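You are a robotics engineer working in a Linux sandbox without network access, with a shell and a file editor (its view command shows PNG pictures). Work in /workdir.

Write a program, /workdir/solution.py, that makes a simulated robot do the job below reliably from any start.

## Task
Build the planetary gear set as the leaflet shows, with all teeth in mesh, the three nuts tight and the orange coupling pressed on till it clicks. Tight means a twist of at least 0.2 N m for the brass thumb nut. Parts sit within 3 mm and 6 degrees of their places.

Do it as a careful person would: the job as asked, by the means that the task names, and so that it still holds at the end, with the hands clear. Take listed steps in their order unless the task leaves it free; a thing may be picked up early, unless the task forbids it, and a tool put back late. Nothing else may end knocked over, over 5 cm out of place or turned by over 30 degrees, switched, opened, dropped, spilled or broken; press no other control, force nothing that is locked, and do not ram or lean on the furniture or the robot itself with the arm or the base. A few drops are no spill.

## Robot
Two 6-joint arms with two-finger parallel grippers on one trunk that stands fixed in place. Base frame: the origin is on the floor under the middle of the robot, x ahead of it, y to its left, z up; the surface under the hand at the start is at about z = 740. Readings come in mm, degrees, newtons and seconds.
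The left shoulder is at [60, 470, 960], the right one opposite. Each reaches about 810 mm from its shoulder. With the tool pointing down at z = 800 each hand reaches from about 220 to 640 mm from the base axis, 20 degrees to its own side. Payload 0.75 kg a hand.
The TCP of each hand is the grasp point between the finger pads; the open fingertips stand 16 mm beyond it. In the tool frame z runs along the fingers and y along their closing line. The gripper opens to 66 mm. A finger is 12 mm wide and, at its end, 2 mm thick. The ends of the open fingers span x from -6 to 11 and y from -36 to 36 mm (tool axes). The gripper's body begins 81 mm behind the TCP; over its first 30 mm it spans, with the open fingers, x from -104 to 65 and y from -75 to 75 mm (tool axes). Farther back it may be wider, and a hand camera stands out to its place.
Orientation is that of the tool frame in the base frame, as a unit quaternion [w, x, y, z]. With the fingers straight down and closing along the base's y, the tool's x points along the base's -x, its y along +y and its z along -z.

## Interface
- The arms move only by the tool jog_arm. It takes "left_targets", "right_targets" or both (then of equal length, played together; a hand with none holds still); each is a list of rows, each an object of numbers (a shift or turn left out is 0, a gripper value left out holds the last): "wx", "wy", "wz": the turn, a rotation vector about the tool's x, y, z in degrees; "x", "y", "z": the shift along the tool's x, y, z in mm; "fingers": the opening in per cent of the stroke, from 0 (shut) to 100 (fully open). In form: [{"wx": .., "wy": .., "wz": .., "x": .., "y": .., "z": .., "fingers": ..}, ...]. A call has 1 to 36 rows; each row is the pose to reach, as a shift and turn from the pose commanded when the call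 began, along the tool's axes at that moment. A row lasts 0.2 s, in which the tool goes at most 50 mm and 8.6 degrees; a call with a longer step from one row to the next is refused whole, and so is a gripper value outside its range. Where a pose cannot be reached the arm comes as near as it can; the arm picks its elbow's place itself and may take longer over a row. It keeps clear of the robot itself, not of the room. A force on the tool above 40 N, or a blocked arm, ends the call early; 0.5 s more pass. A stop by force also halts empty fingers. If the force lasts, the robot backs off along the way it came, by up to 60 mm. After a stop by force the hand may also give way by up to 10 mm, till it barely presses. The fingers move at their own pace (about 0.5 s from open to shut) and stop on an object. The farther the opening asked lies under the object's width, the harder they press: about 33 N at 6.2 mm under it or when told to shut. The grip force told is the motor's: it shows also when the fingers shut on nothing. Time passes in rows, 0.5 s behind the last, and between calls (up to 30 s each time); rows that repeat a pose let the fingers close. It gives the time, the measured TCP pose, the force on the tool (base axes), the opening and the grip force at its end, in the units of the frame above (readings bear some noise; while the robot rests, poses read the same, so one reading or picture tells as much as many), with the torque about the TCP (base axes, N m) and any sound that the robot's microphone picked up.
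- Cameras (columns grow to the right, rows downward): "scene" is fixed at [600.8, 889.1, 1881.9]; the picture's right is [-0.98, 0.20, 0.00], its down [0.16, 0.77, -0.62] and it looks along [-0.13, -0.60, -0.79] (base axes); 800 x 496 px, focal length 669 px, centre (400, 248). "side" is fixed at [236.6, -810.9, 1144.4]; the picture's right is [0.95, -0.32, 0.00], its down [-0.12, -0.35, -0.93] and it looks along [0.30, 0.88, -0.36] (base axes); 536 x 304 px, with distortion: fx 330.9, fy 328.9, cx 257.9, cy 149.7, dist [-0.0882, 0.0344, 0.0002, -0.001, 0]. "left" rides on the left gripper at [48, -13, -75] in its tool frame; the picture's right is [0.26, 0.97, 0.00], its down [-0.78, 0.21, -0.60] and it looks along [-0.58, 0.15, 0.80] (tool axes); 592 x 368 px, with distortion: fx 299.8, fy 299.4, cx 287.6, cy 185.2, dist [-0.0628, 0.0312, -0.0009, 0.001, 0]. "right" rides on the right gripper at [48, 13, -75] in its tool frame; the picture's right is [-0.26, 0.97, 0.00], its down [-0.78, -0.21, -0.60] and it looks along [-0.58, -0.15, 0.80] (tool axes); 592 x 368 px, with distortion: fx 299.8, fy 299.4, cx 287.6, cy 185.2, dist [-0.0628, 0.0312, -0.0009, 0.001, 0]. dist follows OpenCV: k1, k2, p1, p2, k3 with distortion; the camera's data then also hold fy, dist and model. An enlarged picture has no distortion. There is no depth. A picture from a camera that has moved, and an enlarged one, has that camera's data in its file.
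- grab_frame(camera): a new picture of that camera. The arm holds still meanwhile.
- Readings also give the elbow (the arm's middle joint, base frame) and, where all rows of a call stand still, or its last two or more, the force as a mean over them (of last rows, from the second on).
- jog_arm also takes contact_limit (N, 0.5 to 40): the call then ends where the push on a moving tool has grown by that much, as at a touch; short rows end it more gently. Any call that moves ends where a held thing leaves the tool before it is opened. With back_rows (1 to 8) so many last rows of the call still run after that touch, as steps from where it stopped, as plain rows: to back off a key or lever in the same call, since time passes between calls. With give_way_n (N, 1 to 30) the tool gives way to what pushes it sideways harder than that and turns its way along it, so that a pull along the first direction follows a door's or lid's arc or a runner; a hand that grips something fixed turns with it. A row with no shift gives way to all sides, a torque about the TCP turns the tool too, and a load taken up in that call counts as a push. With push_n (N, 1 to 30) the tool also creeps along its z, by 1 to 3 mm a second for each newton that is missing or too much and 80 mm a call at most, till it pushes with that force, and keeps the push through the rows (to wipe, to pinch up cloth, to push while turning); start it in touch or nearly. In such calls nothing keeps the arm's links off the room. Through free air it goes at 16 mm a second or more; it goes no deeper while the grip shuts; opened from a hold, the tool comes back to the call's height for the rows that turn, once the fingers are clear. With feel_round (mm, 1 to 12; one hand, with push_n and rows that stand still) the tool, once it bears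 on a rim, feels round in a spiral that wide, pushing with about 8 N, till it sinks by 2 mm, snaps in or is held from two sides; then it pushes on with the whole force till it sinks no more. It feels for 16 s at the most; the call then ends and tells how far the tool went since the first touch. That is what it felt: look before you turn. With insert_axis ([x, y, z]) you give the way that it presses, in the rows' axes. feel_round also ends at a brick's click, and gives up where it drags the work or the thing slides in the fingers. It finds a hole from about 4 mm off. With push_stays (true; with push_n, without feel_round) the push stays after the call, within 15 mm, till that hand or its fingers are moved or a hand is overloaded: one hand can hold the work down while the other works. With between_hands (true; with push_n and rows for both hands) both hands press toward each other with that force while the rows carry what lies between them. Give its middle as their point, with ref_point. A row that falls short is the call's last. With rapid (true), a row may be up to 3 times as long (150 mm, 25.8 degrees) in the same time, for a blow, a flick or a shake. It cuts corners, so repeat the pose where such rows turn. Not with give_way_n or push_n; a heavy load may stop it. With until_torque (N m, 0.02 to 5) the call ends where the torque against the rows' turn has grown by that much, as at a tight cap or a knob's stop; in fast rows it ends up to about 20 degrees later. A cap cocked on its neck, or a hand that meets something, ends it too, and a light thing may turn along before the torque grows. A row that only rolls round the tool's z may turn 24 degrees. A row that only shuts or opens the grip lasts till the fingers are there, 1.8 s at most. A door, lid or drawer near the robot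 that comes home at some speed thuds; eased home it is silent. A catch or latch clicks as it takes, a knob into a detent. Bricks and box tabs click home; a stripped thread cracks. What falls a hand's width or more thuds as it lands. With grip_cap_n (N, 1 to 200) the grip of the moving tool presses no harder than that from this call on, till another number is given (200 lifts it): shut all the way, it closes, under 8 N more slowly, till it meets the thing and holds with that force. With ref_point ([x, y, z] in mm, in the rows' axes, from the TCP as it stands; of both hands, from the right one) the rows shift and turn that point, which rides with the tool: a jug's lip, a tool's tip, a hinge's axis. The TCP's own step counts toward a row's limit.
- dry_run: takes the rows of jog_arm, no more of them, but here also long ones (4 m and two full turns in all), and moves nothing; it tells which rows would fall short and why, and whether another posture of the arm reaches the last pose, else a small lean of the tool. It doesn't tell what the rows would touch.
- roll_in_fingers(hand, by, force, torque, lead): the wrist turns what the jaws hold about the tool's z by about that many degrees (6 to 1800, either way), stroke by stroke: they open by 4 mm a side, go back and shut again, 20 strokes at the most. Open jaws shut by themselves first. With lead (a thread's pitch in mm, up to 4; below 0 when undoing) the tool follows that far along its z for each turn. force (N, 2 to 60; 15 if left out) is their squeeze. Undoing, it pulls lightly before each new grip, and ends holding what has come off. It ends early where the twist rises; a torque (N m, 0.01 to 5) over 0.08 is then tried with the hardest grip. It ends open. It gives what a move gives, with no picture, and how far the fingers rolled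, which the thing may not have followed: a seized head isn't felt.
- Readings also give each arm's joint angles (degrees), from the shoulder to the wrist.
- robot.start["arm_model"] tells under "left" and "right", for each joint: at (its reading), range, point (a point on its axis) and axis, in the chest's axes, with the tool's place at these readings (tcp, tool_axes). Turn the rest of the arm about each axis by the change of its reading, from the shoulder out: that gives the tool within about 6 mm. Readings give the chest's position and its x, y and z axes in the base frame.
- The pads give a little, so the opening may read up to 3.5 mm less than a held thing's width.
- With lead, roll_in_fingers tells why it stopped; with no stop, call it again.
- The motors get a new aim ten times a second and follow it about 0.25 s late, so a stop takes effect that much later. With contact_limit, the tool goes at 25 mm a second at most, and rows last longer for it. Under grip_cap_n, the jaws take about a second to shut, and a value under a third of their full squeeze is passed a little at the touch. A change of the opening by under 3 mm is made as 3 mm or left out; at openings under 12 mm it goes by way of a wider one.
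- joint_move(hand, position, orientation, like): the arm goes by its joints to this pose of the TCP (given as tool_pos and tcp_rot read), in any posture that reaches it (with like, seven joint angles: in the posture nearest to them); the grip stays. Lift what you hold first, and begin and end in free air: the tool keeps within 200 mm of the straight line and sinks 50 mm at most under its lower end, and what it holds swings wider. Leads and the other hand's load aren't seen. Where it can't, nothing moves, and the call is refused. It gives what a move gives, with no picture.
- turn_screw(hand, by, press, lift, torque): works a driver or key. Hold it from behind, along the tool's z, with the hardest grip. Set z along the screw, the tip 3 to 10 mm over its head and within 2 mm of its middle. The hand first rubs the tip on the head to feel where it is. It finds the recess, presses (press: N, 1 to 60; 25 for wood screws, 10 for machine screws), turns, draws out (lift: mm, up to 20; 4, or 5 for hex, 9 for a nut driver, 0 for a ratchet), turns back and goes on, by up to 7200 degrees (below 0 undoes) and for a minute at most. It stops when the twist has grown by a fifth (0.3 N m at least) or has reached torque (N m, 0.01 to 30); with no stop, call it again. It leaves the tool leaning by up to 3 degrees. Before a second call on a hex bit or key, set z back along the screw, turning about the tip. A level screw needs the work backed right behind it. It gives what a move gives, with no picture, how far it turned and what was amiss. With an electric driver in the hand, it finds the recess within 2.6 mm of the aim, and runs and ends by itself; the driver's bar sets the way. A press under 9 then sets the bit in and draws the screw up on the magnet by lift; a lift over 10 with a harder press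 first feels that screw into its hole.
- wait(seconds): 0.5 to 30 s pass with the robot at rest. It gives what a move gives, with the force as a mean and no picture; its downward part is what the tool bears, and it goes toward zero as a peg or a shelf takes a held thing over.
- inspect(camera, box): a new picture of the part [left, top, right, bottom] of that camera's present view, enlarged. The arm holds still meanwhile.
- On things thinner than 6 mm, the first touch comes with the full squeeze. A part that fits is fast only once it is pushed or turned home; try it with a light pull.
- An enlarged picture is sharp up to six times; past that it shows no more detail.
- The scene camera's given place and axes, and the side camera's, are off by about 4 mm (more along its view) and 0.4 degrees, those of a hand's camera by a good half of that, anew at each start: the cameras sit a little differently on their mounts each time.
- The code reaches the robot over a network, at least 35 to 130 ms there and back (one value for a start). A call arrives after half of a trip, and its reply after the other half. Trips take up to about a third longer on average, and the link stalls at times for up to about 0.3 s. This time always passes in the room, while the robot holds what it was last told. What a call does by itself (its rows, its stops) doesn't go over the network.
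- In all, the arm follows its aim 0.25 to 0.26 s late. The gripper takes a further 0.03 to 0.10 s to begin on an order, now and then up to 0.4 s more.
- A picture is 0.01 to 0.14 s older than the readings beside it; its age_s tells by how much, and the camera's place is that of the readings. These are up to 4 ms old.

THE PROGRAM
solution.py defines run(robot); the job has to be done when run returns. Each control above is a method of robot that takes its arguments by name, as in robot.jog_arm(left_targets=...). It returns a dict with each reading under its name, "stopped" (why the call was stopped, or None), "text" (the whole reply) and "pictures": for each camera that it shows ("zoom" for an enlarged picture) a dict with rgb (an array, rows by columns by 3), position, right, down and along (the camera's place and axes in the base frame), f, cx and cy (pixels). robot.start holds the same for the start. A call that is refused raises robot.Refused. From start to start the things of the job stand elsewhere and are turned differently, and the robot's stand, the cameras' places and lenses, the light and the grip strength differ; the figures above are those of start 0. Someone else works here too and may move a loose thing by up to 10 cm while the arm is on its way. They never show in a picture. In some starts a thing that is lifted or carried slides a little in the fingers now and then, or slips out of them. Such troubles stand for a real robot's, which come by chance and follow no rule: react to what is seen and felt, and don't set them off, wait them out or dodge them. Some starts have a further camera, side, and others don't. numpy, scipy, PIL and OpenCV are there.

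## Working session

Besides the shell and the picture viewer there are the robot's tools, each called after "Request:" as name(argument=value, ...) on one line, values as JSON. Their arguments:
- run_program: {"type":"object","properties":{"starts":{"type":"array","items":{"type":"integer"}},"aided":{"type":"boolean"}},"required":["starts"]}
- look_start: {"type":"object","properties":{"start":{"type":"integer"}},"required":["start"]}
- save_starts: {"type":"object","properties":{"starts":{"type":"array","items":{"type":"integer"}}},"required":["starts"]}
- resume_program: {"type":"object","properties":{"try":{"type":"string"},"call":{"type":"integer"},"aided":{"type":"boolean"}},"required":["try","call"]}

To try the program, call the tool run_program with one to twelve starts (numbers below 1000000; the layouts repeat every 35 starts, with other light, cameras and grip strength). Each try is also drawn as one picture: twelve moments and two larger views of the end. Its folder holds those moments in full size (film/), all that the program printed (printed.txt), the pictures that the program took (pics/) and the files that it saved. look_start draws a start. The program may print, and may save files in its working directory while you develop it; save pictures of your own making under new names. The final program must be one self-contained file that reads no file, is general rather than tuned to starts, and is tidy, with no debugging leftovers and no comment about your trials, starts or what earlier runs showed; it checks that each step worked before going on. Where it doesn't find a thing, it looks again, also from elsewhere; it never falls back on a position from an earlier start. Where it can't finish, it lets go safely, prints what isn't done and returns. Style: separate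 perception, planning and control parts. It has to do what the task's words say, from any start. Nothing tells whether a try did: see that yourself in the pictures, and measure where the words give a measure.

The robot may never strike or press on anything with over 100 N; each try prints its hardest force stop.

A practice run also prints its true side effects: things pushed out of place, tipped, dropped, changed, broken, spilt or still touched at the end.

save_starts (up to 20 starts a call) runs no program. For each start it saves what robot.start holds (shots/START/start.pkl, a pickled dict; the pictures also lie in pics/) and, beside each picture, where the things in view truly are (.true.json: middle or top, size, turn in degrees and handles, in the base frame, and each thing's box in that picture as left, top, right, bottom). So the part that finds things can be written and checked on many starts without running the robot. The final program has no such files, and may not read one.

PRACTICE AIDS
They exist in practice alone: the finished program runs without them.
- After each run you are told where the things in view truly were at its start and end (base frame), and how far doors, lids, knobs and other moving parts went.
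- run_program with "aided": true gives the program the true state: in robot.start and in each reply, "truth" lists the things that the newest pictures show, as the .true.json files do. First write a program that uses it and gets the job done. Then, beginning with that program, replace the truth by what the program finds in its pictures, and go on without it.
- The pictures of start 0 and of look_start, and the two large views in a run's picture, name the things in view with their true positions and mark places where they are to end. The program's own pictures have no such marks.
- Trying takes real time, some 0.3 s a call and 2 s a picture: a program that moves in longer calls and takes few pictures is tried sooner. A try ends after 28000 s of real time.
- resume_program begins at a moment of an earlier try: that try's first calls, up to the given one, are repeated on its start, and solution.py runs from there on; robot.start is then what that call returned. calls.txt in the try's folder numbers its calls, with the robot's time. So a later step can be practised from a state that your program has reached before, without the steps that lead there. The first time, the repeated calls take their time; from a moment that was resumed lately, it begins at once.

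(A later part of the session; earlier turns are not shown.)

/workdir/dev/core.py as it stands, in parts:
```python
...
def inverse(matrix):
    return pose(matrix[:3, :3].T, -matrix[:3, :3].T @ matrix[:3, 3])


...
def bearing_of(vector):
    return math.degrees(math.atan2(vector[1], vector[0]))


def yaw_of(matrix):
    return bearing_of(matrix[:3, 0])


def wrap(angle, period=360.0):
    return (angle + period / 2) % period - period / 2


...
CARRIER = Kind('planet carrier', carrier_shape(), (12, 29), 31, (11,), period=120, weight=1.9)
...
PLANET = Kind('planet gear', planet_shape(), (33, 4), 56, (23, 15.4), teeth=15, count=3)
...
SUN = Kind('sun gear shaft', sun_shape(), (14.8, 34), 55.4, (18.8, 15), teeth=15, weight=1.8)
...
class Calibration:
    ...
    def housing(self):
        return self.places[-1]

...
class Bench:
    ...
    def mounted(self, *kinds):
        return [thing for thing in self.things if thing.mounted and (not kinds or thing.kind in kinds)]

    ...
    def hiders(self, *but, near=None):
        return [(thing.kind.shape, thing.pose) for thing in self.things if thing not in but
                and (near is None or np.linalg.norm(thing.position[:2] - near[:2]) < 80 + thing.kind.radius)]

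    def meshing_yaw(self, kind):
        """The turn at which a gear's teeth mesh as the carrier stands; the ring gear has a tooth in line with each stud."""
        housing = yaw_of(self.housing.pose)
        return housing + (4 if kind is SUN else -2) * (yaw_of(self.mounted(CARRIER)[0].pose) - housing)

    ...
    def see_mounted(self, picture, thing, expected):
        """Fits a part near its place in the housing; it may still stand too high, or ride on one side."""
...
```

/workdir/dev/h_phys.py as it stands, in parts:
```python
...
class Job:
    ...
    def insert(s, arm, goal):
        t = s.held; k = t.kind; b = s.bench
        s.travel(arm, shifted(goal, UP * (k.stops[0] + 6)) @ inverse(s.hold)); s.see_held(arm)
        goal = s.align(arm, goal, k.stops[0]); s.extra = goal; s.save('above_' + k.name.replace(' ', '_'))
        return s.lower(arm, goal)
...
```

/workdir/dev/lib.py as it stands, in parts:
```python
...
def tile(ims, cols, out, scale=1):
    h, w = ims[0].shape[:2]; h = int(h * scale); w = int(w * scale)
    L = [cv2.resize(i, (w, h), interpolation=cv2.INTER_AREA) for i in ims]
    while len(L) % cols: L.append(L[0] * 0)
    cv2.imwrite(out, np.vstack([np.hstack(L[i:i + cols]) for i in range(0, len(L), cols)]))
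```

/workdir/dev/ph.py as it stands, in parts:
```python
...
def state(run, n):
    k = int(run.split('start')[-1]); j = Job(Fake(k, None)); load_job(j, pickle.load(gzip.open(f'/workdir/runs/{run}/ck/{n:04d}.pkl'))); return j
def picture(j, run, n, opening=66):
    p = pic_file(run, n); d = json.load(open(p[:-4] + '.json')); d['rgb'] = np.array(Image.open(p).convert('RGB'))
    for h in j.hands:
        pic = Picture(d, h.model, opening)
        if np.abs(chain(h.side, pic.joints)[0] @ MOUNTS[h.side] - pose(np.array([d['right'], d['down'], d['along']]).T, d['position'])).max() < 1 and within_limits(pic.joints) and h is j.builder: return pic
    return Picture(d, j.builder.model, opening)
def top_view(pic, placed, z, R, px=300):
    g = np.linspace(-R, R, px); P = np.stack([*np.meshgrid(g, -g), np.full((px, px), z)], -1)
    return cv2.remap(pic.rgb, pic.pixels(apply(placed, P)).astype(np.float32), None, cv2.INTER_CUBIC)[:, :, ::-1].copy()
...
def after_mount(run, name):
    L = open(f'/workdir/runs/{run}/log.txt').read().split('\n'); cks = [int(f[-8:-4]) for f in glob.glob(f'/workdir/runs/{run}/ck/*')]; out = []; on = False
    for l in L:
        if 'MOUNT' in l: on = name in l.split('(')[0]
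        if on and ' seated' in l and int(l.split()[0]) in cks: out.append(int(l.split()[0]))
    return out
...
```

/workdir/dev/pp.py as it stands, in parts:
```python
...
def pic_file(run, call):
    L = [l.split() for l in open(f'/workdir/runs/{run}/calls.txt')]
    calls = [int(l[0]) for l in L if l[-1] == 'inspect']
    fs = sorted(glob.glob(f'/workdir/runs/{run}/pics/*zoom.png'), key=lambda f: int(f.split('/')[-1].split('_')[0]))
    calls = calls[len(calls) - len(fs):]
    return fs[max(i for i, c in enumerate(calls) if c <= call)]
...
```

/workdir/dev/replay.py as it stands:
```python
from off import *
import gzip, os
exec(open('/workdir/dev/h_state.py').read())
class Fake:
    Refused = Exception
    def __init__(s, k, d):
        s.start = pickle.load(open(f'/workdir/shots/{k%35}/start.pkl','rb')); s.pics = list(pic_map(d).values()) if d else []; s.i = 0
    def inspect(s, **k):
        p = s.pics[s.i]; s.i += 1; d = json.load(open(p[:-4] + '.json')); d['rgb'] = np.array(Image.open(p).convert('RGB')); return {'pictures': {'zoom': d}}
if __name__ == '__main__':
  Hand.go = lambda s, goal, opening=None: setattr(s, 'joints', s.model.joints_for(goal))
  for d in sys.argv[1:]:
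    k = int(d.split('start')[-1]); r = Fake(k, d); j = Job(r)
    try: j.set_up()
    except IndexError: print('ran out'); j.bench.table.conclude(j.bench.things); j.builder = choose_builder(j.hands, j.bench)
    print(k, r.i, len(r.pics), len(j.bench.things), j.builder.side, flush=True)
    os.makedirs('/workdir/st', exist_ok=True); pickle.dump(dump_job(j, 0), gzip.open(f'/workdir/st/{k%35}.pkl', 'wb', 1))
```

```bash
cd /workdir; cat dev/h_main.py dev/h_state.py dev/build.sh; cat dev/plansim.py; cat dev/lg; cat dev/ph.py
```

```text
import gzip, traceback
np.set_printoptions(linewidth=200, suppress=True, precision=1)
class G: t0 = time.time(); over = False; mishaps = 0; robot = None; job = None; fits = []; pics = 0
def log(*a):
    with open('log.txt', 'a') as f: print('%4d %6.1f' % (G.robot.n, G.robot.t), *a, file=f)
def snap(tag, pic, *items):
    im = None
    for (shape, placed, hid), col in zip(items, ((255, 0, 255), (0, 255, 255), (255, 255, 0))): im = draw(pic, shape, placed, im, col, hid)
    im = pic.rgb[:, :, ::-1].copy() if im is None else im
    cv2.putText(im, f'{G.robot.n} {tag}', (4, 14), 0, 0.5, (0, 0, 255), 1); os.makedirs('d', exist_ok=True); cv2.imwrite(f'd/{G.robot.n:04d}_{tag.split()[0]}.jpg', im)
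def after(owner, name, fn):
    orig = owner[name] if isinstance(owner, dict) else getattr(owner, name)
    def g(*a, **k):
        t0 = time.time(); r = orig(*a, **k); G.dt = time.time() - t0
        fn(r, *a, **k); return r
    owner.__setitem__(name, g) if isinstance(owner, dict) else setattr(owner, name, g)
def before(owner, name, fn):
    orig = getattr(owner, name)
    def g(*a, **k):
        fn(*a, **k); return orig(*a, **k)
    setattr(owner, name, g)
class Rec2(Rec):
    t = 0.0
    def __getattr__(s, k):
        if k.startswith('__') or k == 'r': raise AttributeError(k)
        f = getattr(s.r, k)
        def g(**kw):
            if time.time() - G.t0 > LIMIT and not G.over: G.over = True; log('!! TIME LIMIT'); raise Unfinished('time limit')
            s.n += 1; r = f(**kw); s.t = r.get('t', s.t)
            if r.get('stopped') and 'torque grew' not in r['stopped']: log('!! STOP', r['stopped'][:110])
            if r.get('heard'): log('!! heard', r['heard'])
            if k != 'inspect':
                with open('texts.txt', 'a') as ft: print(s.n, repr(r['text']), file=ft)
                with open('moves.pkl', 'ab') as fm: pickle.dump((s.n, k, kw, {a: b for a, b in r.items() if a not in ('pictures', 'text')}), fm)
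            return r
        return g
def xy(p): return '(%.0f %.0f)' % (p[0], p[1])
def show_move(m): return m and '%s %s %s cost %.1f head %.0f lean %d -> %s' % (m.arm.side, m.thing.kind.name, xy(m.thing.position), m.cost, m.grasp.heading, m.grasp.lean, xy(m.goal[:3, 3]))
def on_identify(r, bench, wide, close, patch, kinds):
    best = sorted(G.fits, key=lambda x: -x[1].score)[:3]; G.fits = []
    hue = np.median(close.sample(close.hue, apply(r.pose, r.kind.shape.faces)), axis=0).astype(float).round(2).tolist() if r else ''
    log('identify', xy(patch.spot), 'a%.0f r%.0f' % (patch.area, patch.radius), r and r.kind.name, hue, '|', *['%s %.2f n%d' % (k.name, f.score, f.count) for k, f in best], '%.1fs' % G.dt)
    snap('id ' + (r.kind.name if r else ''), close, *([(r.kind.shape, r.pose, ())] if r else []))
def checkpoint(j, *a):
    os.makedirs('ck', exist_ok=True); pickle.dump(dump_job(j, G.robot.n), gzip.open(f'ck/{G.robot.n:04d}.pkl', 'wb', 1))
    if G.mishaps > MOST: raise Unfinished('too many mishaps')
    if STOP and (STOP == 'setup' or a and a[0].name == STOP): raise Unfinished('stop asked')
def instrument():
    g = instrument.__globals__
    after(Bench, 'fit_standing', lambda r, s, p, kind, *a: G.fits.append((kind, r)))
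    after(g, 'identify', on_identify)
    after(g, 'fit_housing', lambda r, p, *a: log('housing fit %.2f n%d' % (r.score, r.count), xy(r.pose[:3, 3]), '%.0f' % yaw_of(r.pose)))
    after(Hand, 'scan', lambda r, s: log('scanned', s.side, xy(s.tool[:3, 3]), 'missing', len(s.bench.missing())))
    after(Bench, 'see_loose', lambda r, s, p, t: (G.fits.clear(), log(' loose %.2f' % r.score, pose_twist(inverse(t.pose) @ r.pose)), snap('loose %.2f' % r.score, p, (t.kind.shape, r.pose, ()))))
    after(Bench, 'see_held', lambda r, s, p, t, hold: (log(' held %.2f n%d' % (r.score, r.count), pose_twist(inverse(p.tool @ hold) @ r.pose)), snap('held %.2f' % r.score, p, (t.kind.shape, r.pose, ()))))
    after(Bench, 'see_mounted', lambda r, s, p, t, e: (log(' seated %.2f n%d' % (r.score, r.count), pose_twist(inverse(e) @ r.pose)), snap('seated %.2f' % r.score, p, (t.kind.shape, r.pose, s.hiders(t, near=t.position)))))
    after(Bench, 'see_carrier', lambda r, s, p: setattr(G, 'carrier', 'carrier %.2f %.1f' % (r.score, yaw_of(inverse(s.housing.pose) @ r.pose))))
    after(Bench, 'see_assembly', lambda r, s, p, learn=False: (setattr(G, 'asm', 'asm %.2f n%d %s' % (r.score, r.count, (r.pose - s.calibration.housing)[:3, 3])), setattr(G, 'pic', p), learn and log(' ', G.asm, getattr(G, 'carrier', ''))))
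    after(Builder, 'see_goal', lambda r, s, goal: (log(' align', s.offset(r), G.asm, getattr(G, 'carrier', '')), snap('align', G.pic, *[(x.kind.shape, x.pose, s.bench.hiders(x, near=x.position)) for x in [s.bench.housing] + s.bench.mounted(CARRIER) + [s.held]])))
    after(Hand, 'sink', lambda r, s, goal, h, *a: log(' sink %.1f' % h, s.offset(goal), 'F', s.force))
    after(Builder, 'work_in', lambda r, s, goal, w, f: log(' ! work', w, f, s.offset(goal), 'F', s.force))
    after(Builder, 'roll', lambda r, s, a, step, o, **k: step < 20 and log(' roll %.0f' % a, 'Tz', s.reply[s.side + '_torque'][2], 'w', s.width, bool(r)))
    after(Hand, 'close_on', lambda r, s, t, g: log(' gripped w', s.width, 'F', s.reply[s.side + '_grip_force'], 'err', (s.tool - grasp_pose(t.kind, t.pose, *g[1:]))[:3, 3]))
    def on_follow(r, s, path, free=True, forces=None, **o):
        e = (s.tool - path[-1])[:3, 3]; q = s.model.joints_for(path[-1])
        with open('follow.pkl', 'ab') as f: pickle.dump(dict(n=G.robot.n, side=s.side, free=free, forces=forces is not None, goal=q, got=s.joints, cmd=solve_joints(s.side, s.command), tracked=s.tracked, sag=s.extra_sag, fr=s.extra_friction, held=s.held and s.held.kind.name, err=e, rows=len(path), stopped=r), f)
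        if np.linalg.norm(e) > 4 and free and forces is None: log(' ~off', s.side[0], e, (s.joints - q).round(2).tolist(), 'sag', s.extra_sag.round(1).tolist(), s.tracked)
    after(Arm, 'follow', on_follow)
    before(Builder, 'mount', lambda s, m: log('MOUNT', show_move(m)))
    before(Hand, 'carry', lambda s, m: log('CARRY', show_move(m)))
    before(Job, 'drag', lambda s, p: log('DRAG', show_move(p), 'side', p.grasp.side))
    before(Job, 'perform', lambda s, p: p.blockers and log('BLOCKED', p.action, show_move(p), [b.kind.name for b in p.blockers]))
    after(Hand, 'pull', lambda r, s, t, shift: log(' pulled', shift, xy(t.position)))
    after(Builder, 'check_mesh', lambda r, s: log('MESH', r, [round(float(wrap(yaw_of(t.pose) - s.bench.meshing_yaw(PLANET), 24)), 1) for t in s.bench.things if t.kind is PLANET], G.carrier))
    before(Job, 'search', lambda s, k: log('SEARCH', k.name))
    Mishap.__init__ = lambda s, m: (log('!! MISHAP', m), setattr(G, 'mishaps', G.mishaps + 1), None)[2]
    before(Job, 'advance', checkpoint); before(Job, 'bring_housing', checkpoint)
    after(Job, 'set_up', lambda r, s: (log('SETUP', s.builder.side, 'missing', [k.name for k in s.bench.missing()], len(s.bench.things)), cv2.imwrite('map.png', map_image(s.bench))))
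    def started(r, s, robot):
        G.job = s
        if RESUME: st = min((pickle.load(gzip.open(f)) for f in RESUME), key=lambda st: abs(st['t'] - robot.start['t'])); load_job(s, st); robot.n = st['n']; robot.t = st['t']
    after(Job, '__init__', started)
core_run = run
def run(robot):
    G.t0 = time.time(); G.robot = Rec2(robot); instrument()
    try: core_run(G.robot)
    except Exception: log(traceback.format_exc()); print('crash')
    log('END real %.0f cpu %.0f' % (time.time() - G.t0, time.process_time()))


KINDS = {k.name: k for k in LEAFLET + [HOUSING, PARTS_BLOCK]}
def dump_job(j, n):
    b = j.bench
    hands = [{k: (b.things.index(v) if k == 'held' and v else v) for k, v in h.__dict__.items() if k not in ('robot', 'model', 'bench', 'partner', 'reply') and not callable(v)} for h in j.hands]
    return dict(n=n, t=j.hands[0].reply['t'], hands=hands, builder=j.builder and j.builder.side, errors=[h.model.errors for h in j.hands], things=[dict(t.__dict__, kind=t.kind.name) for t in b.things],
                places=b.calibration.places, sightings=b.calibration.sightings, table=dict(b.table.__dict__, dismissed=[]), lost=[])
def load_job(j, st):
    b = j.bench; b.things = []
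    for d in st['things']:
        t = Thing(None, None); t.__dict__.update(d); t.kind = KINDS[d['kind']]; b.things.append(t)
    b.housing = next(t for t in b.things if t.kind is HOUSING); b.calibration.places, b.calibration.sightings = st['places'], st['sightings']; b.table.__dict__.update(st['table']); b.lost = []
    for h, d, e in zip(j.hands, st['hands'], st['errors']):
        h.__dict__.update(d); h.model.adopt(e); h.held = None if d['held'] is None else b.things[d['held']]
        if h.side == st['builder']: j.builder = h
def map_image(b, scale=3):
    T = b.table; m = np.dstack([(T.votes > 0) * 60 + (T.room > 0) * 60, (T.room > 0) * 110, T.seen * 70]).astype(np.uint8); m[T.index(T.clutter)] = 200
    m = np.ascontiguousarray(cv2.resize(m[::-1, ::-1], None, fx=scale, fy=scale, interpolation=cv2.INTER_NEAREST))
    for t in b.things:
        for p in t.crown: cv2.circle(m, map_px(p, scale), 1, (0, 255, 0) if t.mounted else (255, 0, 255), -1)
    for t in b.things: cv2.putText(m, t.kind.name.split()[-1][:4], map_px(t.position, scale), 0, 0.4, (255, 255, 255), 1)
    return m
def map_px(p, scale=3):
    c = TableMap.CELLS; return (int((c[-1, -1, 1] + 2.5 - p[1]) / 5 * scale), int((c[-1, -1, 0] + 2.5 - p[0]) / 5 * scale))
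#!/bin/bash
cd /workdir; cat src/*.py > dev/core.py; cat dev/core.py dev/tools.py > dev/lib.py
if [ -n "$1" ]; then (cat dev/lib.py dev/h_common.py; for f in "$@"; do cat dev/$f; done) > solution.py; else cp dev/core.py solution.py; fi
python -m py_compile solution.py && python dev/lint.py solution.py
from replay import *
import time
notes = []
def follow(s, path, free=True, forces=None, **o):
    w = s.held.kind.weight if s.held else 0; bad = set(); last = s.joints
    for t in path:
        q = s.model.joints_for(t)
        if not s.model.reaches(t): bad.add('lim%d' % np.argmax((q < JOINT_LOW) | (q > JOINT_HIGH)))
        if shoulder_load(s.side, q, w) > 11.6: bad.add('load')
        if np.abs(q - last).max() > 14: bad.add('jump%d' % np.abs(q - last).argmax())
        last = q
        pts = np.vstack([s.bench.obstacles(s.held, G.target), s.bench.table.clutter])
        if G.check and Gripper(66 if not s.held else s.held.kind.grip[0]).clearance(t, pts) < 2: bad.add('close')
        if s.held and len(s.bench.table.clutter):
            B = apply(t @ s.hold, s.held.kind.bounds); c = s.bench.table.clutter
            if np.any((np.linalg.norm(B[:, None, :2] - c[:, :2], axis=2) < 8)): bad.add('clutter')
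    s.joints = last; G.rows += len(path)
    if bad: notes.append('!' + ','.join(bad))
class G: target = None; check = True; rows = 0
Arm.follow = follow; Arm.anchor = lambda s: None; Arm.look = lambda s, *a: None; Hand.stopped = lambda s, r: r
def take(s, thing, grasp):
    G.target = thing; s.hover(thing, grasp); t = grasp_pose(thing.kind, thing.pose, *grasp[1:]); s.joints = s.model.joints_for(t); s.held = thing; s.hold = inverse(t) @ thing.pose
    s.joints = s.model.joints_for(within_reach(s.model, shifted(t, UP * 35), thing.kind.weight))
def put(s, goal, h):
    s.travel(s.over(goal, h)); t = s.held; t.pose = goal; s.joints = s.model.joints_for(within_reach(s.model, s.over(goal, 70))); s.held = None; return t
def nm(t): return t.kind.name.split()[0][:4] if t.kind in (RING, SUN, LARGE_BEARING, SMALL_BEARING) else t.kind.name.split()[-1][:4]
def carry(s, m):
    notes.append('%s:carry-%s(%.0f>%.0f c%.1f l%d)' % (s.side[0], nm(m.thing), reach_of(s.side, m.thing.position), reach_of(s.side, m.goal[:3, 3]), m.cost, m.grasp.lean)); take(s, m.thing, m.grasp); put(s, m.goal, 25)
def mount(s, m):
    if m.cost > 2.5 or s is not G.job.builder: notes.append('%s:%s(%.0f c%.1f l%d)' % (s.side[0], nm(m.thing), reach_of(s.side, m.thing.position), m.cost, m.grasp.lean))
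    take(s, m.thing, m.grasp); s.bench.set_mounted(put(s, m.goal, m.thing.kind.catches[0] + 7))
Hand.carry = carry; Builder.mount = mount
odrag = Job.drag
def drag(j, p):
    notes.append('%s:DRAG-%s(%.0f>%.0f c%.1f l%d)' % (p.arm.side[0], nm(p.thing), reach_of(p.arm.side, p.thing.position), reach_of(p.arm.side, p.goal[:3, 3]), p.cost, p.grasp.lean))
    G.target = p.thing; p.arm.hover(p.thing, p.grasp)
    if p.thing is j.bench.housing: j.bench.place_housing(p.goal)
    else: p.thing.pose = p.goal
Job.drag = drag; Builder.check_mesh = lambda s: True
if __name__ == '__main__':
  for k in map(int, sys.argv[1:]):
    j = G.job = Job(Fake(k, None)); load_job(j, pickle.load(gzip.open(f'/workdir/st/{k}.pkl'))); notes.clear(); t0 = time.time(); G.rows = 0
    j.bench.table.conclude(j.bench.things); j.builder = choose_builder(j.hands, j.bench); im = map_image(j.bench, 2)
    try: j.build(); end = 'OK'
    except Unfinished as e: end = 'FAIL ' + str(e)
    cv2.imwrite(f'/workdir/v/p{k}.png', np.hstack([im, map_image(j.bench, 2)]))
    print(k, j.builder.side, end, '%.0fs' % (time.time() - t0), G.rows, ' '.join(notes), flush=True)
#!/bin/bash
# lg RUN_START FROM TO [exclude regex]
awk -v a=$2 -v b=$3 '$1>=a && $1<=b' /workdir/runs/$1/log.txt | grep -Ev "${4:-^$}" | sed -E 's/  +/ /g; s/\[ /[/g; s/ \]/]/g' | cut -c1-${W:-135}
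from replay import *
from pp import pic_file
import glob, re
def state(run, n):
    k = int(run.split('start')[-1]); j = Job(Fake(k, None)); load_job(j, pickle.load(gzip.open(f'/workdir/runs/{run}/ck/{n:04d}.pkl'))); return j
def picture(j, run, n, opening=66):
    p = pic_file(run, n); d = json.load(open(p[:-4] + '.json')); d['rgb'] = np.array(Image.open(p).convert('RGB'))
    for h in j.hands:
        pic = Picture(d, h.model, opening)
        if np.abs(chain(h.side, pic.joints)[0] @ MOUNTS[h.side] - pose(np.array([d['right'], d['down'], d['along']]).T, d['position'])).max() < 1 and within_limits(pic.joints) and h is j.builder: return pic
    return Picture(d, j.builder.model, opening)
def top_view(pic, placed, z, R, px=300):
    g = np.linspace(-R, R, px); P = np.stack([*np.meshgrid(g, -g), np.full((px, px), z)], -1)
    return cv2.remap(pic.rgb, pic.pixels(apply(placed, P)).astype(np.float32), None, cv2.INTER_CUBIC)[:, :, ::-1].copy()
def fold(pic, placed, count, plain, radii, height, hiders=(), tol=0.05):
    angles = np.arange(24 * count) * 15 / count
    points = apply(placed, [[polar(radius, angle, height) for angle in angles] for radius in (plain, *radii)])
    pixels = pic.pixels(points)
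    seen = (pic.in_sight(points.reshape(-1, 3), hiders).reshape(points.shape[:2]) & pic.inside(pixels)).all(0)
    tones = cv2.remap(pic.tone, pixels.astype(np.float32), None, cv2.INTER_LINEAR)
    alike = np.exp(-np.square((tones[1:] - tones[0]) / tol).mean(2)).mean(0)
    return (alike * seen).reshape(count, 24).sum(0) / np.maximum(seen.reshape(count, 24).sum(0), 1), seen.mean()
def peak(f):
    s = f + 0.7 * (np.roll(f, 1) + np.roll(f, -1)) + 0.3 * (np.roll(f, 2) + np.roll(f, -2)); k = s.argmax()
    w = np.maximum(s - (s.max() + np.median(s)) / 2, 0) * (np.abs(wrap(np.arange(24) - k, 24)) < 5)
    return (k + w @ wrap(np.arange(24) - k, 24) / w.sum()) / 24, (s.max() - s[np.abs(wrap(np.arange(24) - k, 24)) >= 5].max()) / 3
def after_mount(run, name):
    L = open(f'/workdir/runs/{run}/log.txt').read().split('\n'); cks = [int(f[-8:-4]) for f in glob.glob(f'/workdir/runs/{run}/ck/*')]; out = []; on = False
    for l in L:
        if 'MOUNT' in l: on = name in l.split('(')[0]
        if on and ' seated' in l and int(l.split()[0]) in cks: out.append(int(l.split()[0]))
    return out
if __name__ == '__main__':
    ims = []
    for s in range(47, 59):
        run = f'040_start{s}'
        for n in after_mount(run, 'planet gear'):
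            j = state(run, n); ps = j.bench.mounted(PLANET)
            if not ps: continue
            pic = picture(j, run, n); hid = j.bench.hiders(near=ps[0].position)
            t = min(ps, key=lambda t: np.linalg.norm(pic.pixels(t.position) - pic.size / 2))
            fit = j.bench.see_mounted(pic, t, t.pose)
            f, seen = fold(pic, fit.pose, 15, 11, (13.4, 14.4, 15.4), 15.2, j.bench.hiders(t, near=t.position)); ph, clear = peak(f)
            print(s, n, '%.1f px/mm seen %.2f phase %.1f clear %.2f' % (pic.scale(t.position), seen, ph * 24, clear), (f * 9).round().astype(int))
            im = top_view(pic, fit.pose @ pose(about_z(ph * 24)), 15.2, 20, 200)
            for k in range(15): cv2.circle(im, tuple((np.array([99.5, 99.5]) + polar(90, -24 * k)[:2]).round().astype(int)), 1, (255, 0, 255), -1)
            ims.append(im)
    tile(ims[:28], 7, '/workdir/v/t.png')
```

```bash
cd /workdir; ls runs/040_start58/ck | tr '\n' ' '; dev/lg 040_start58 570 680 | cut -c1-200 | head -90; cat /tmp/a.txt | cut -c1-700
```

```text
0092.pkl 0106.pkl 0120.pkl 0134.pkl 0148.pkl 0162.pkl 0176.pkl 0190.pkl 0235.pkl 0256.pkl 0280.pkl 0302.pkl 0323.pkl 0350.pkl 0371.pkl 0394.pkl 0415.pkl 0437.pkl 0459.pkl 0481.pkl 0497.pkl 0512.pkl 0526.pkl 0550.pkl 0572.pkl 0587.pkl 0622.pkl 0656.pkl 0672.pkl 0703.pkl 0718.pkl 0725.pkl 0752.pkl 0776.pkl  571 870.9 asm 0.69 n203 [-0.1 -0.1 0.1] carrier 0.50 175.3
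 572 870.9 seated 0.69 n132 [0.2 -0.6 0.4 0.2 0.1 0.2]
 572 870.9 CARRY right carrier top (499 -383) cost 3.4 head 11 lean 0 -> (340 -40)
 575 880.2 loose 0.82 [-0.9 0.8 -0.3 -0. 0. 0.1]
 578 884.8 gripped w 28.8 F 32.8 err [0. 0.2 0.5]
 580 886.6 held 0.77 n171 [0. -0.1 0.1 0.1 0.1 -0.7]
 582 891.5 held 0.76 n171 [-0.1 0. 0.1 0.2 0. -0.]
 583 893.2 sink 6.0 [0.4 1.3 7.3 0.1 -0.3 0.1] F [-2.5 -4.3 2.9]
 584 895.0 sink -3.0 [0.7 1.2 0.1 0.1 -0.4 0.4] F [-7.2 -10.3 8.2]
 587 899.8 MOUNT left carrier top (340 -39) cost 0.4 head -76 lean 0 -> (358 124)
 590 912.0 loose 0.77 [0.4 1. -0.1 0. 0. 0.]
 593 916.6 gripped w 28.8 F 32.6 err [0.5 0.6 -0.1]
 595 918.4 held 0.77 n174 [0.3 0.4 0.3 0. 0.3 0.3]
 597 923.3 held 0.73 n174 [0. 0. -0.1 0.1 -0.1 0.]
 598 923.3 align [0.2 -0.1 62.6 -0. -0. 0.3] asm 0.63 n193 [-0.3 -0.2 0.4] carrier 0.54 174.6
 599 925.8 sink 48.0 [-0.2 -0.3 49.9 0.2 0. 0.2] F [1. -1.8 2.5]
 601 928.6 align [-0.9 0.5 14. -0.3 0.3 0.1] asm 0.63 n257 [-0.2 0. 0.7] carrier 0.59 174.4
 603 929.5 align [0.9 -0.4 12.5 -0.1 0.2 -0.1] asm 0.61 n250 [-0.4 -0.2 0.4] carrier 0.60 174.4
 605 930.5 align [-0.3 -0. 12.3 -0.1 0.1 0.] asm 0.64 n251 [-0.2 -0.2 0.4] carrier 0.55 174.2
 606 932.4 sink 0.7 [-0.4 -0.6 6. -0.1 0.2 0.1] F [-4.8 7.7 11.3]
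 608 936.4 held 0.72 n122 [-0.5 -0.7 0.1 -7.3 4.6 -0.4]
 608 936.4 ! work 1.5 4 [-0.8 -0.6 3.5 -7.2 4.5 -0.5] F [0.4 0.8 5.9]
 609 939.0 sink 0.7 [-0.7 -0.2 3.7 -0.1 0.4 -0.4] F [-8.3 10.3 6.4]
 610 940.3 sink -3.0 [-0.5 -0.3 3.6 -0.1 0.3 -0.2] F [-5.3 5. 12.]
 615 945.6 asm 0.64 n357 [0.1 -0. -0.] carrier 0.47 174.4
 616 945.6 seated 0.64 n162 [-0.7 -0.6 3.2 -3.2 3.5 -0.7]
 618 950.0 asm 0.64 n337 [-0. 0. 1.] carrier 0.49 174.0
 619 950.0 seated 0.51 n153 [-0.1 0.1 2.9 -2. -0.1 0.3]
 621 955.4 asm 0.65 n359 [-0.2 -0.3 0.6] carrier 0.54 174.4
 622 955.4 seated 0.53 n145 [0.2 -0.1 3.9 -2.7 0.9 0.]
 622 955.4 !! MISHAP the carrier top does not sit in its place
 622 955.4 MOUNT left carrier top (358 124) cost 0.7 head -34 lean 0 -> (358 123)
 624 959.4 seated 0.69 n156 [0.2 -0.4 3.9 -7.5 3.5 0.1]
 624 959.4 loose 0.69 [-0.2 -0.6 -0.5 -4.8 2.7 -0.2]
 627 964.0 gripped w 28.8 F 33.0 err [0.3 -0.8 0.]
 629 965.8 held 0.73 n161 [0.3 0.4 -0.5 -0.2 0.2 -0.4]
 631 968.9 held 0.74 n173 [0. 0. 0. 0.1 0.1 0.1]
 632 968.9 align [-1.4 -0.7 62.4 -0.2 0.2 -0.3] asm 0.64 n199 [-0.1 -0.1 0.3] carrier 0.54 174.2
 634 970.2 align [-0.8 -0.8 59.5 -0.1 0.2 0.1] asm 0.62 n199 [0.1 -0. 0.2] carrier 0.54 174.2
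 636 971.1 align [-0.3 -0.6 58.6 -0. 0.1 0.1] asm 0.62 n199 [-0.1 -0.1 0.3] carrier 0.55 174.3
 637 973.1 sink 48.0 [-0.1 0.4 46.7 0. -0. -0.1] F [1. -1.7 3.5]
 639 975.6 align [-0.1 -0.3 13.3 -0.2 -0.1 -0.1] asm 0.66 n245 [-0.2 -0.1 0.4] carrier 0.51 174.2
 640 977.8 sink 0.7 [-0.1 -0.4 4.1 -0.1 0.1 -0.3] F [1.4 -0.6 6.6]
 642 981.8 held 0.68 n124 [-0.5 -0.5 0.1 -6.7 4.4 -0.3]
 642 981.8 ! work 1.5 4 [-0.8 -0.3 3.1 -6.5 4.3 -0.3] F [0.4 1.4 9.7]
 643 984.1 sink 0.7 [-0.3 -0.2 3.5 -0.4 -0. -0.1] F [-8.9 9.5 7.7]
 644 985.5 sink -3.0 [-0.5 -0.5 3.4 -0.2 0.4 -0.2] F [-4.1 6.1 14.1]
 649 990.9 asm 0.65 n334 [-0.3 -0.1 0.] carrier 0.43 174.4
 650 990.9 seated 0.66 n163 [-0.4 -0.4 3.3 -5.1 2.5 -0.3]
 652 995.5 asm 0.65 n342 [-0.2 0.3 0.6] carrier 0.51 173.9
 653 995.5 seated 0.50 n151 [0.4 0.2 2.1 0.3 -0.3 0.5]
 655 1000.9 asm 0.63 n359 [-0.4 -0.1 0.4] carrier 0.54 174.4
 656 1000.9 seated 0.55 n139 [-0.2 0.2 1.6 -0.7 2. -1.1]
 656 1000.9 CARRY right housing cover (360 -482) cost 7.0 head -2 lean 0 -> (300 -60)
 659 1009.9 loose 0.80 [-0.5 0. -0.6 0. 0. 0.1]
 663 1015.5 gripped w 45.6 F 33.6 err [0.5 0.6 0.4]
 665 1017.2 held 0.71 n137 [0.6 -0.2 0. 0.3 -0.3 0.]
 667 1022.8 held 0.72 n139 [-0. 0.1 0. 0.2 0.1 0.1]
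 668 1024.2 sink 6.0 [-1. 1.9 4.9 0. 0.2 -0.3] F [-1.8 -1.3 0.8]
 669 1025.8 sink -3.0 [2.4 0.6 -0.5 -0. -0.4 0.2] F [-2.8 -4.8 4.3]
 672 1030.7 MOUNT left housing cover (300 -58) cost 3.8 head -51 lean 18 -> (358 124)
 675 1042.4 loose 0.75 [-0.3 0.9 -0.6 0.1 0. 0.1]
 679 1047.8 gripped w 45.6 F 32.9 err [-1.6 1.6 -1.2]
12 left OK 34s 1433 l:carry-nut(441>402 c0.2 l0) l:DRAG-hous(561>482 c4.6 l0) l:larg(331 c4.0 l0) l:carr(635 c3.7 l18) !jump2 r:carry-cove(488>463 c3.8 l0) l:DRAG-ring(691>549 c13.7 l30) l:ring(549 c6.8 l18) r:carry-top(510>552 c3.3 l0) r:carry-cove(463>550 c5.1 l12) r:carry-smal(367>546 c7.0 l0) l:smal(528 c4.0 l0) l:carry-nut(419>550 c6.5 l12) r:carry-coup(417>520 c3.0 l0)
13 left OK 38s 1505 l:carry-bush(521>402 c6.3 l0) l:DRAG-hous(555>515 c5.8 l0) l:larg(298 c4.3 l0) l:carr(582 c3.4 l18) l:pin(659 c3.1 l18) r:carry-cove(503>367 c3.7 l0) l:DRAG-ring(725>553 c17.7 l42) l:ring(553 c5.8 l18) r:carry-top(669>555 c6.9 l24) r:carry-cove(367>547 c6.4 l6) r:carry-smal(588>572 c7.4 l0) l:smal(502 c4.0 l0) r:carry-nut(370>541 c3.3 l0) l:carry-nut(696>559 c9.0 l30) r:carry-coup(519>572 c3.0 l0)
14 left OK 50s 1496 l:DRAG-hous(546>516 c4.9 l0) l:larg(438 c4.0 l0) !jump2 !jump2 r:DRAG-ring(568>492 c18.0 l0) l:carry-sun(512>302 c0.9 l0) r:carry-cove(442>413 c4.0 l0) r:carry-ring(492>488 c11.8 l6) l:ring(559 c7.6 l24) r:carry-top(584>519 c3.6 l0) r:carry-cove(413>488 c5.3 l0) r:carry-smal(325>496 c7.0 l0) l:smal(550 c4.0 l0) r:carry-coup(309>496 c3.0 l0)
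```

```bash
cd /workdir; cat dev/pp.py; python dev/pp.py 2 1 040_start58:616 040_start58:619 040_start58:622 040_start58:624; cat src/c_shape.py | sed -n 95,156p
```

```text
"""pp.py cols scale run:call ... -> v/t.png ; raw pictures of these calls"""
import sys, glob, cv2, numpy as np
def pic_file(run, call):
    L = [l.split() for l in open(f'/workdir/runs/{run}/calls.txt')]
    calls = [int(l[0]) for l in L if l[-1] == 'inspect']
    fs = sorted(glob.glob(f'/workdir/runs/{run}/pics/*zoom.png'), key=lambda f: int(f.split('/')[-1].split('_')[0]))
    calls = calls[len(calls) - len(fs):]
    return fs[max(i for i, c in enumerate(calls) if c <= call)]
if __name__ == '__main__':
    cols, sc = int(sys.argv[1]), float(sys.argv[2]); ims = []
    for a in sys.argv[3:]:
        run, call = a.split(':'); dbg = call.startswith('d'); call = int(call.lstrip('d'))
        f = sorted(glob.glob(f'/workdir/runs/{run}/d/{call:04d}_*'))[0] if dbg else pic_file(run, call)
        im = cv2.resize(cv2.imread(f), (int(592 * sc), int(368 * sc)), interpolation=cv2.INTER_CUBIC if sc > 1 else cv2.INTER_AREA)
        cv2.putText(im, a[4:], (4, im.shape[0] - 6), 0, 0.45, (0, 0, 255), 1); ims.append(im)
    ims += [ims[0] * 0] * (-len(ims) % cols)
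    cv2.imwrite('/workdir/v/t.png', np.vstack([np.hstack(ims[i:i + cols]) for i in range(0, len(ims), cols)]))
        x, y, bore, radius, low, high = np.array(self.solids).T[:, :, None]
        ray = eye - points
        rise = np.where(np.abs(ray[:, 2]) < 1e-6, 1e-6, ray[:, 2])
        first, last = (low - margin - points[:, 2]) / rise, (high + margin - points[:, 2]) / rise
        first, last = np.maximum(np.minimum(first, last), 0), np.minimum(np.maximum(first, last), 1)
        px, py = points[:, 0] - x, points[:, 1] - y
        closest = np.clip(-(px * ray[:, 0] + py * ray[:, 1]) / (ray[:, 0] ** 2 + ray[:, 1] ** 2 + 1e-9), first, last)

        def off_axis(t):
            return np.hypot(px + t * ray[:, 0], py + t * ray[:, 1])

        farthest = np.maximum(off_axis(first), off_axis(last))
        return ((first < last) & (off_axis(closest) < radius + margin) & (farthest > bore - margin)).any(0)


class Block:
    """A convex piece of the gripper, given by sections (z, least x, most x, least y, most y)."""

    def __init__(self, *sections):
        self.corners = np.array([(x, y, z) for z, x0, x1, y0, y1 in sections for x in (x0, x1) for y in (y0, y1)], float)
        self.planes = np.unique(ConvexHull(self.corners).equations.round(5), axis=0)

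    def meets(self, points, rays, margin):
        """Which of the segments from the points along the rays come within margin of the block."""
        gap = points @ self.planes[:, :3].T + self.planes[:, 3] - margin
        rate = np.broadcast_to(rays @ self.planes[:, :3].T, gap.shape)
        crossing = -gap / np.where(np.abs(rate) < 1e-9, 1e-9, rate)
        return np.where(rate <= -1e-9, crossing, 0).max(1, initial=0) < np.where(rate > -1e-9, crossing, 1).min(1, initial=1)


class Gripper:
    """The gripper at one opening, in the tool's frame."""

    FINGER = Block((TIP, -2, 8, 0, 2), (-39, -22, 20, 7, 25), (-54, -27, 29, 7, 27), (-81, -22, 24, 7, 27))
    BODY = (Block((-76, -26, 28, -77, 77), (-105, -33, 35, -77, 77)),                 # the fingers' rail
            Block((-81, -108, 35, -28, 28), (-200, -108, 35, -28, 28)),               # the motor and its bracket
            Block((-64, 35, 68, -28, 28), (-90, 35, 68, -28, 28)))                    # the camera
    PINCH = np.array([3.0, 0.0, TIP - 3])            # the middle of the fingertips' hold
    UNDERSIDE = np.array([(3, y, TIP) for y in (-25, 25)] + [(x, y, -76) for x in (-26, 28) for y in (-77, 0, 77)]
                         + [(x, y, z) for x, z in ((68, -64), (-108, -81), (-65, -81)) for y in (-28, 28)], float)

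    def __init__(self, opening):
        self.opening = opening

    def fingers_meet(self, points, rays, margin):
        out = np.array([0, self.opening / 2, 0])
        return (self.FINGER.meets(points - out, rays, margin)
                | self.FINGER.meets(points * [1, -1, 1] - out, rays * [1, -1, 1], margin))

    def hides(self, points, eye):
        return self.fingers_meet(points, eye - points, 0.8)

    def clearance(self, tool, points):
        """How far, in a few grades, the gripper stays from things that reach from the table up to these points."""
        points, down = apply(inverse(tool), points), -300 * tool[2, :3]
        headroom = apply(tool, self.UNDERSIDE[2:])[:, 2].min() - TABLE
        for margin in (7.0, 4.0, 2.0, 0.7):
            met = [block.meets(points, down, 1.5 * margin + 3) for block in self.BODY]
            points = points[np.any(met, axis=0) | self.fingers_meet(points, down, margin)]
            if not len(points) and headroom > 1.5 * margin + 3:
                return margin
        return 0.0
```

View /workdir/v/t.png

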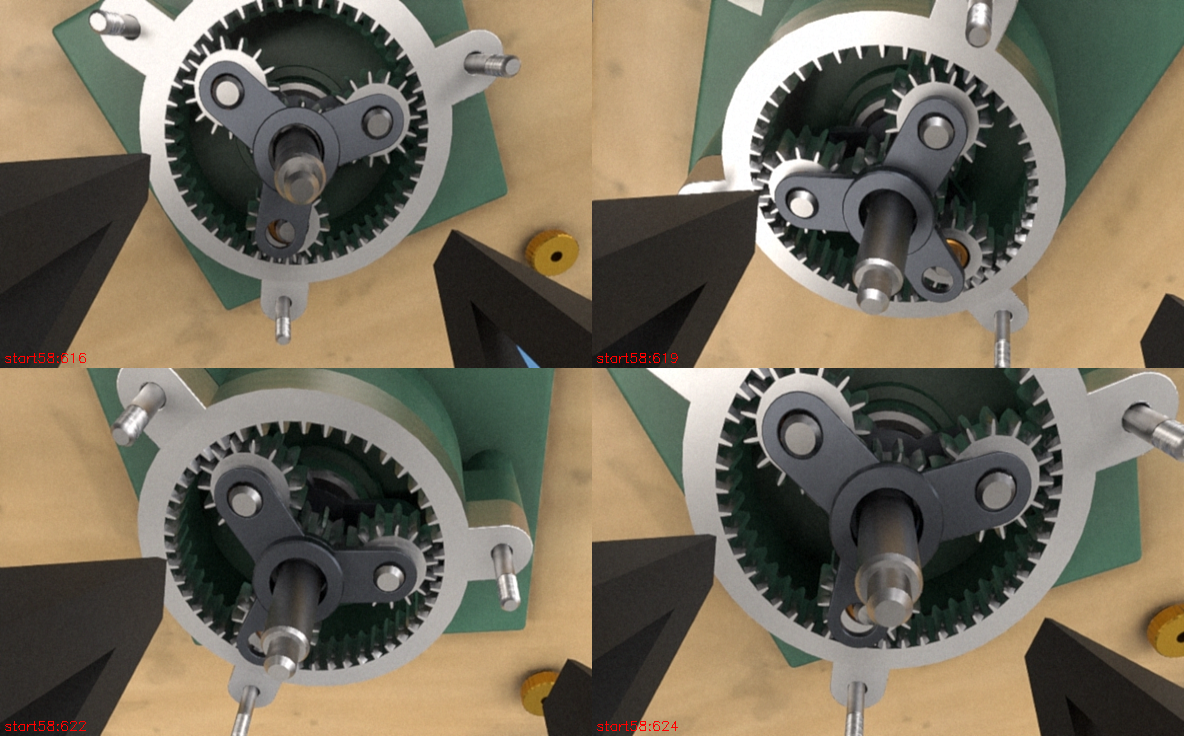

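```bash
cd /workdir; cat > /tmp/z.py <<'E'
import sys; sys.path.insert(0,'/workdir/dev')
from pp import *
ims=[]
for run,n,(x,y) in [('040_start58',616,(282,232)),('040_start58',619,(935-592,275)),('040_start58',622,(262,640-368)),('040_start58',624,(858-592,615-368))]:
    im=cv2.imread(pic_file(run,n)); im=cv2.copyMakeBorder(im,50,50,50,50,0)
    ims.append(cv2.resize(im[y:y+100,x:x+100],None,fx=3.5,fy=3.5,interpolation=cv2.INTER_CUBIC))
cv2.imwrite('/workdir/v/t.png',np.hstack(ims))
E
python /tmp/z.py
```

```text
(no output)
```

View /workdir/v/t.png

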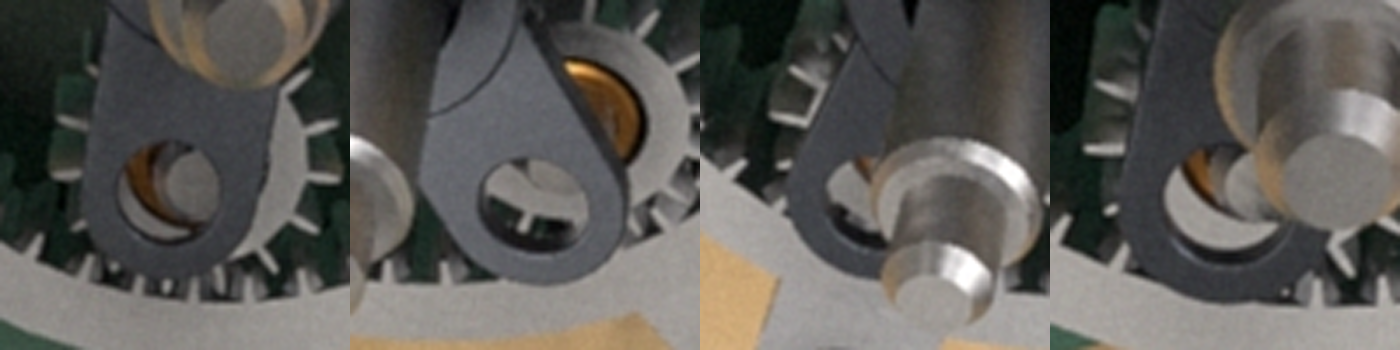

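```bash
cd /workdir/dev; cat > ph5.py <<'E'
from ph import *
ims=[]
for s in range(47,59):
    run=f'040_start{s}'
    for n in after_mount(run,'sun gear'):
        j=state(run,n); b=j.bench
        if not b.mounted(SUN): continue
        out=[]
        pic=picture(j,run,n)
        for t in b.mounted(PLANET):
            hid=b.hiders(t,near=t.position)
            fit=b.see_mounted(pic,t,t.pose)
            rel=inverse(b.mounted(CARRIER)[0].pose)@fit.pose
            ang=bearing_of(rel[:3,3])
            out.append('ph %5.1f ang %4.1f r %.1f sc %.2f'%(wrap(yaw_of(fit.pose)-b.meshing_yaw(PLANET),24), wrap(ang,120), np.linalg.norm(rel[:2,3]), fit.score))
        print(s,n,' | '.join(out))
        ims.append(top_view(pic,b.housing.pose,71,52,440))
tile(ims,3,'/workdir/v/t.png')
E
OMP_NUM_THREADS=1 python ph5.py; for s in 47 48 49 50 51 52 53 54 55 56 57 58; do echo $s $(grep -c 'MOUNT.*carrier top' ../runs/040_start$s/log.txt) $(awk '/MOUNT/{on=/sun gear/} on&&/work/{n++} END{print "sunwork",n+0}' ../runs/040_start$s/log.txt); done
```

```text
47 433 ph  -0.5 ang  0.7 r 29.3 sc 0.72 | ph  -0.2 ang -1.3 r 29.5 sc 0.69 | ph  -0.7 ang -0.7 r 30.7 sc 0.77
48 510 ph  -3.6 ang -0.3 r 29.8 sc 0.73 | ph   0.5 ang  0.1 r 29.1 sc 0.63 | ph  -2.8 ang  0.9 r 29.8 sc 0.65
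53 681 ph  -4.5 ang  0.5 r 29.4 sc 0.92 | ph   8.9 ang -0.0 r 31.2 sc 0.38 | ph   5.8 ang  0.9 r 30.4 sc 0.93
55 483 ph  -0.8 ang  0.2 r 29.0 sc 0.57 | ph -11.2 ang  0.4 r 29.8 sc 0.64 | ph  -3.8 ang -0.4 r 30.1 sc 0.57
57 586 ph   2.2 ang -1.0 r 30.2 sc 0.74 | ph   0.0 ang -0.3 r 29.9 sc 0.75 | ph   0.7 ang -0.6 r 30.3 sc 0.75
58 572 ph   6.7 ang -1.4 r 29.2 sc 0.69 | ph   4.4 ang -1.1 r 29.2 sc 0.57 | ph  -1.0 ang -1.3 r 29.4 sc 0.36
47 1 sunwork 0
48 1 sunwork 0
49 0 sunwork 0
50 0 sunwork 0
51 0 sunwork 0
52 0 sunwork 0
53 1 sunwork 0
54 0 sunwork 0
55 1 sunwork 0
56 0 sunwork 0
57 1 sunwork 1
58 2 sunwork 0
```

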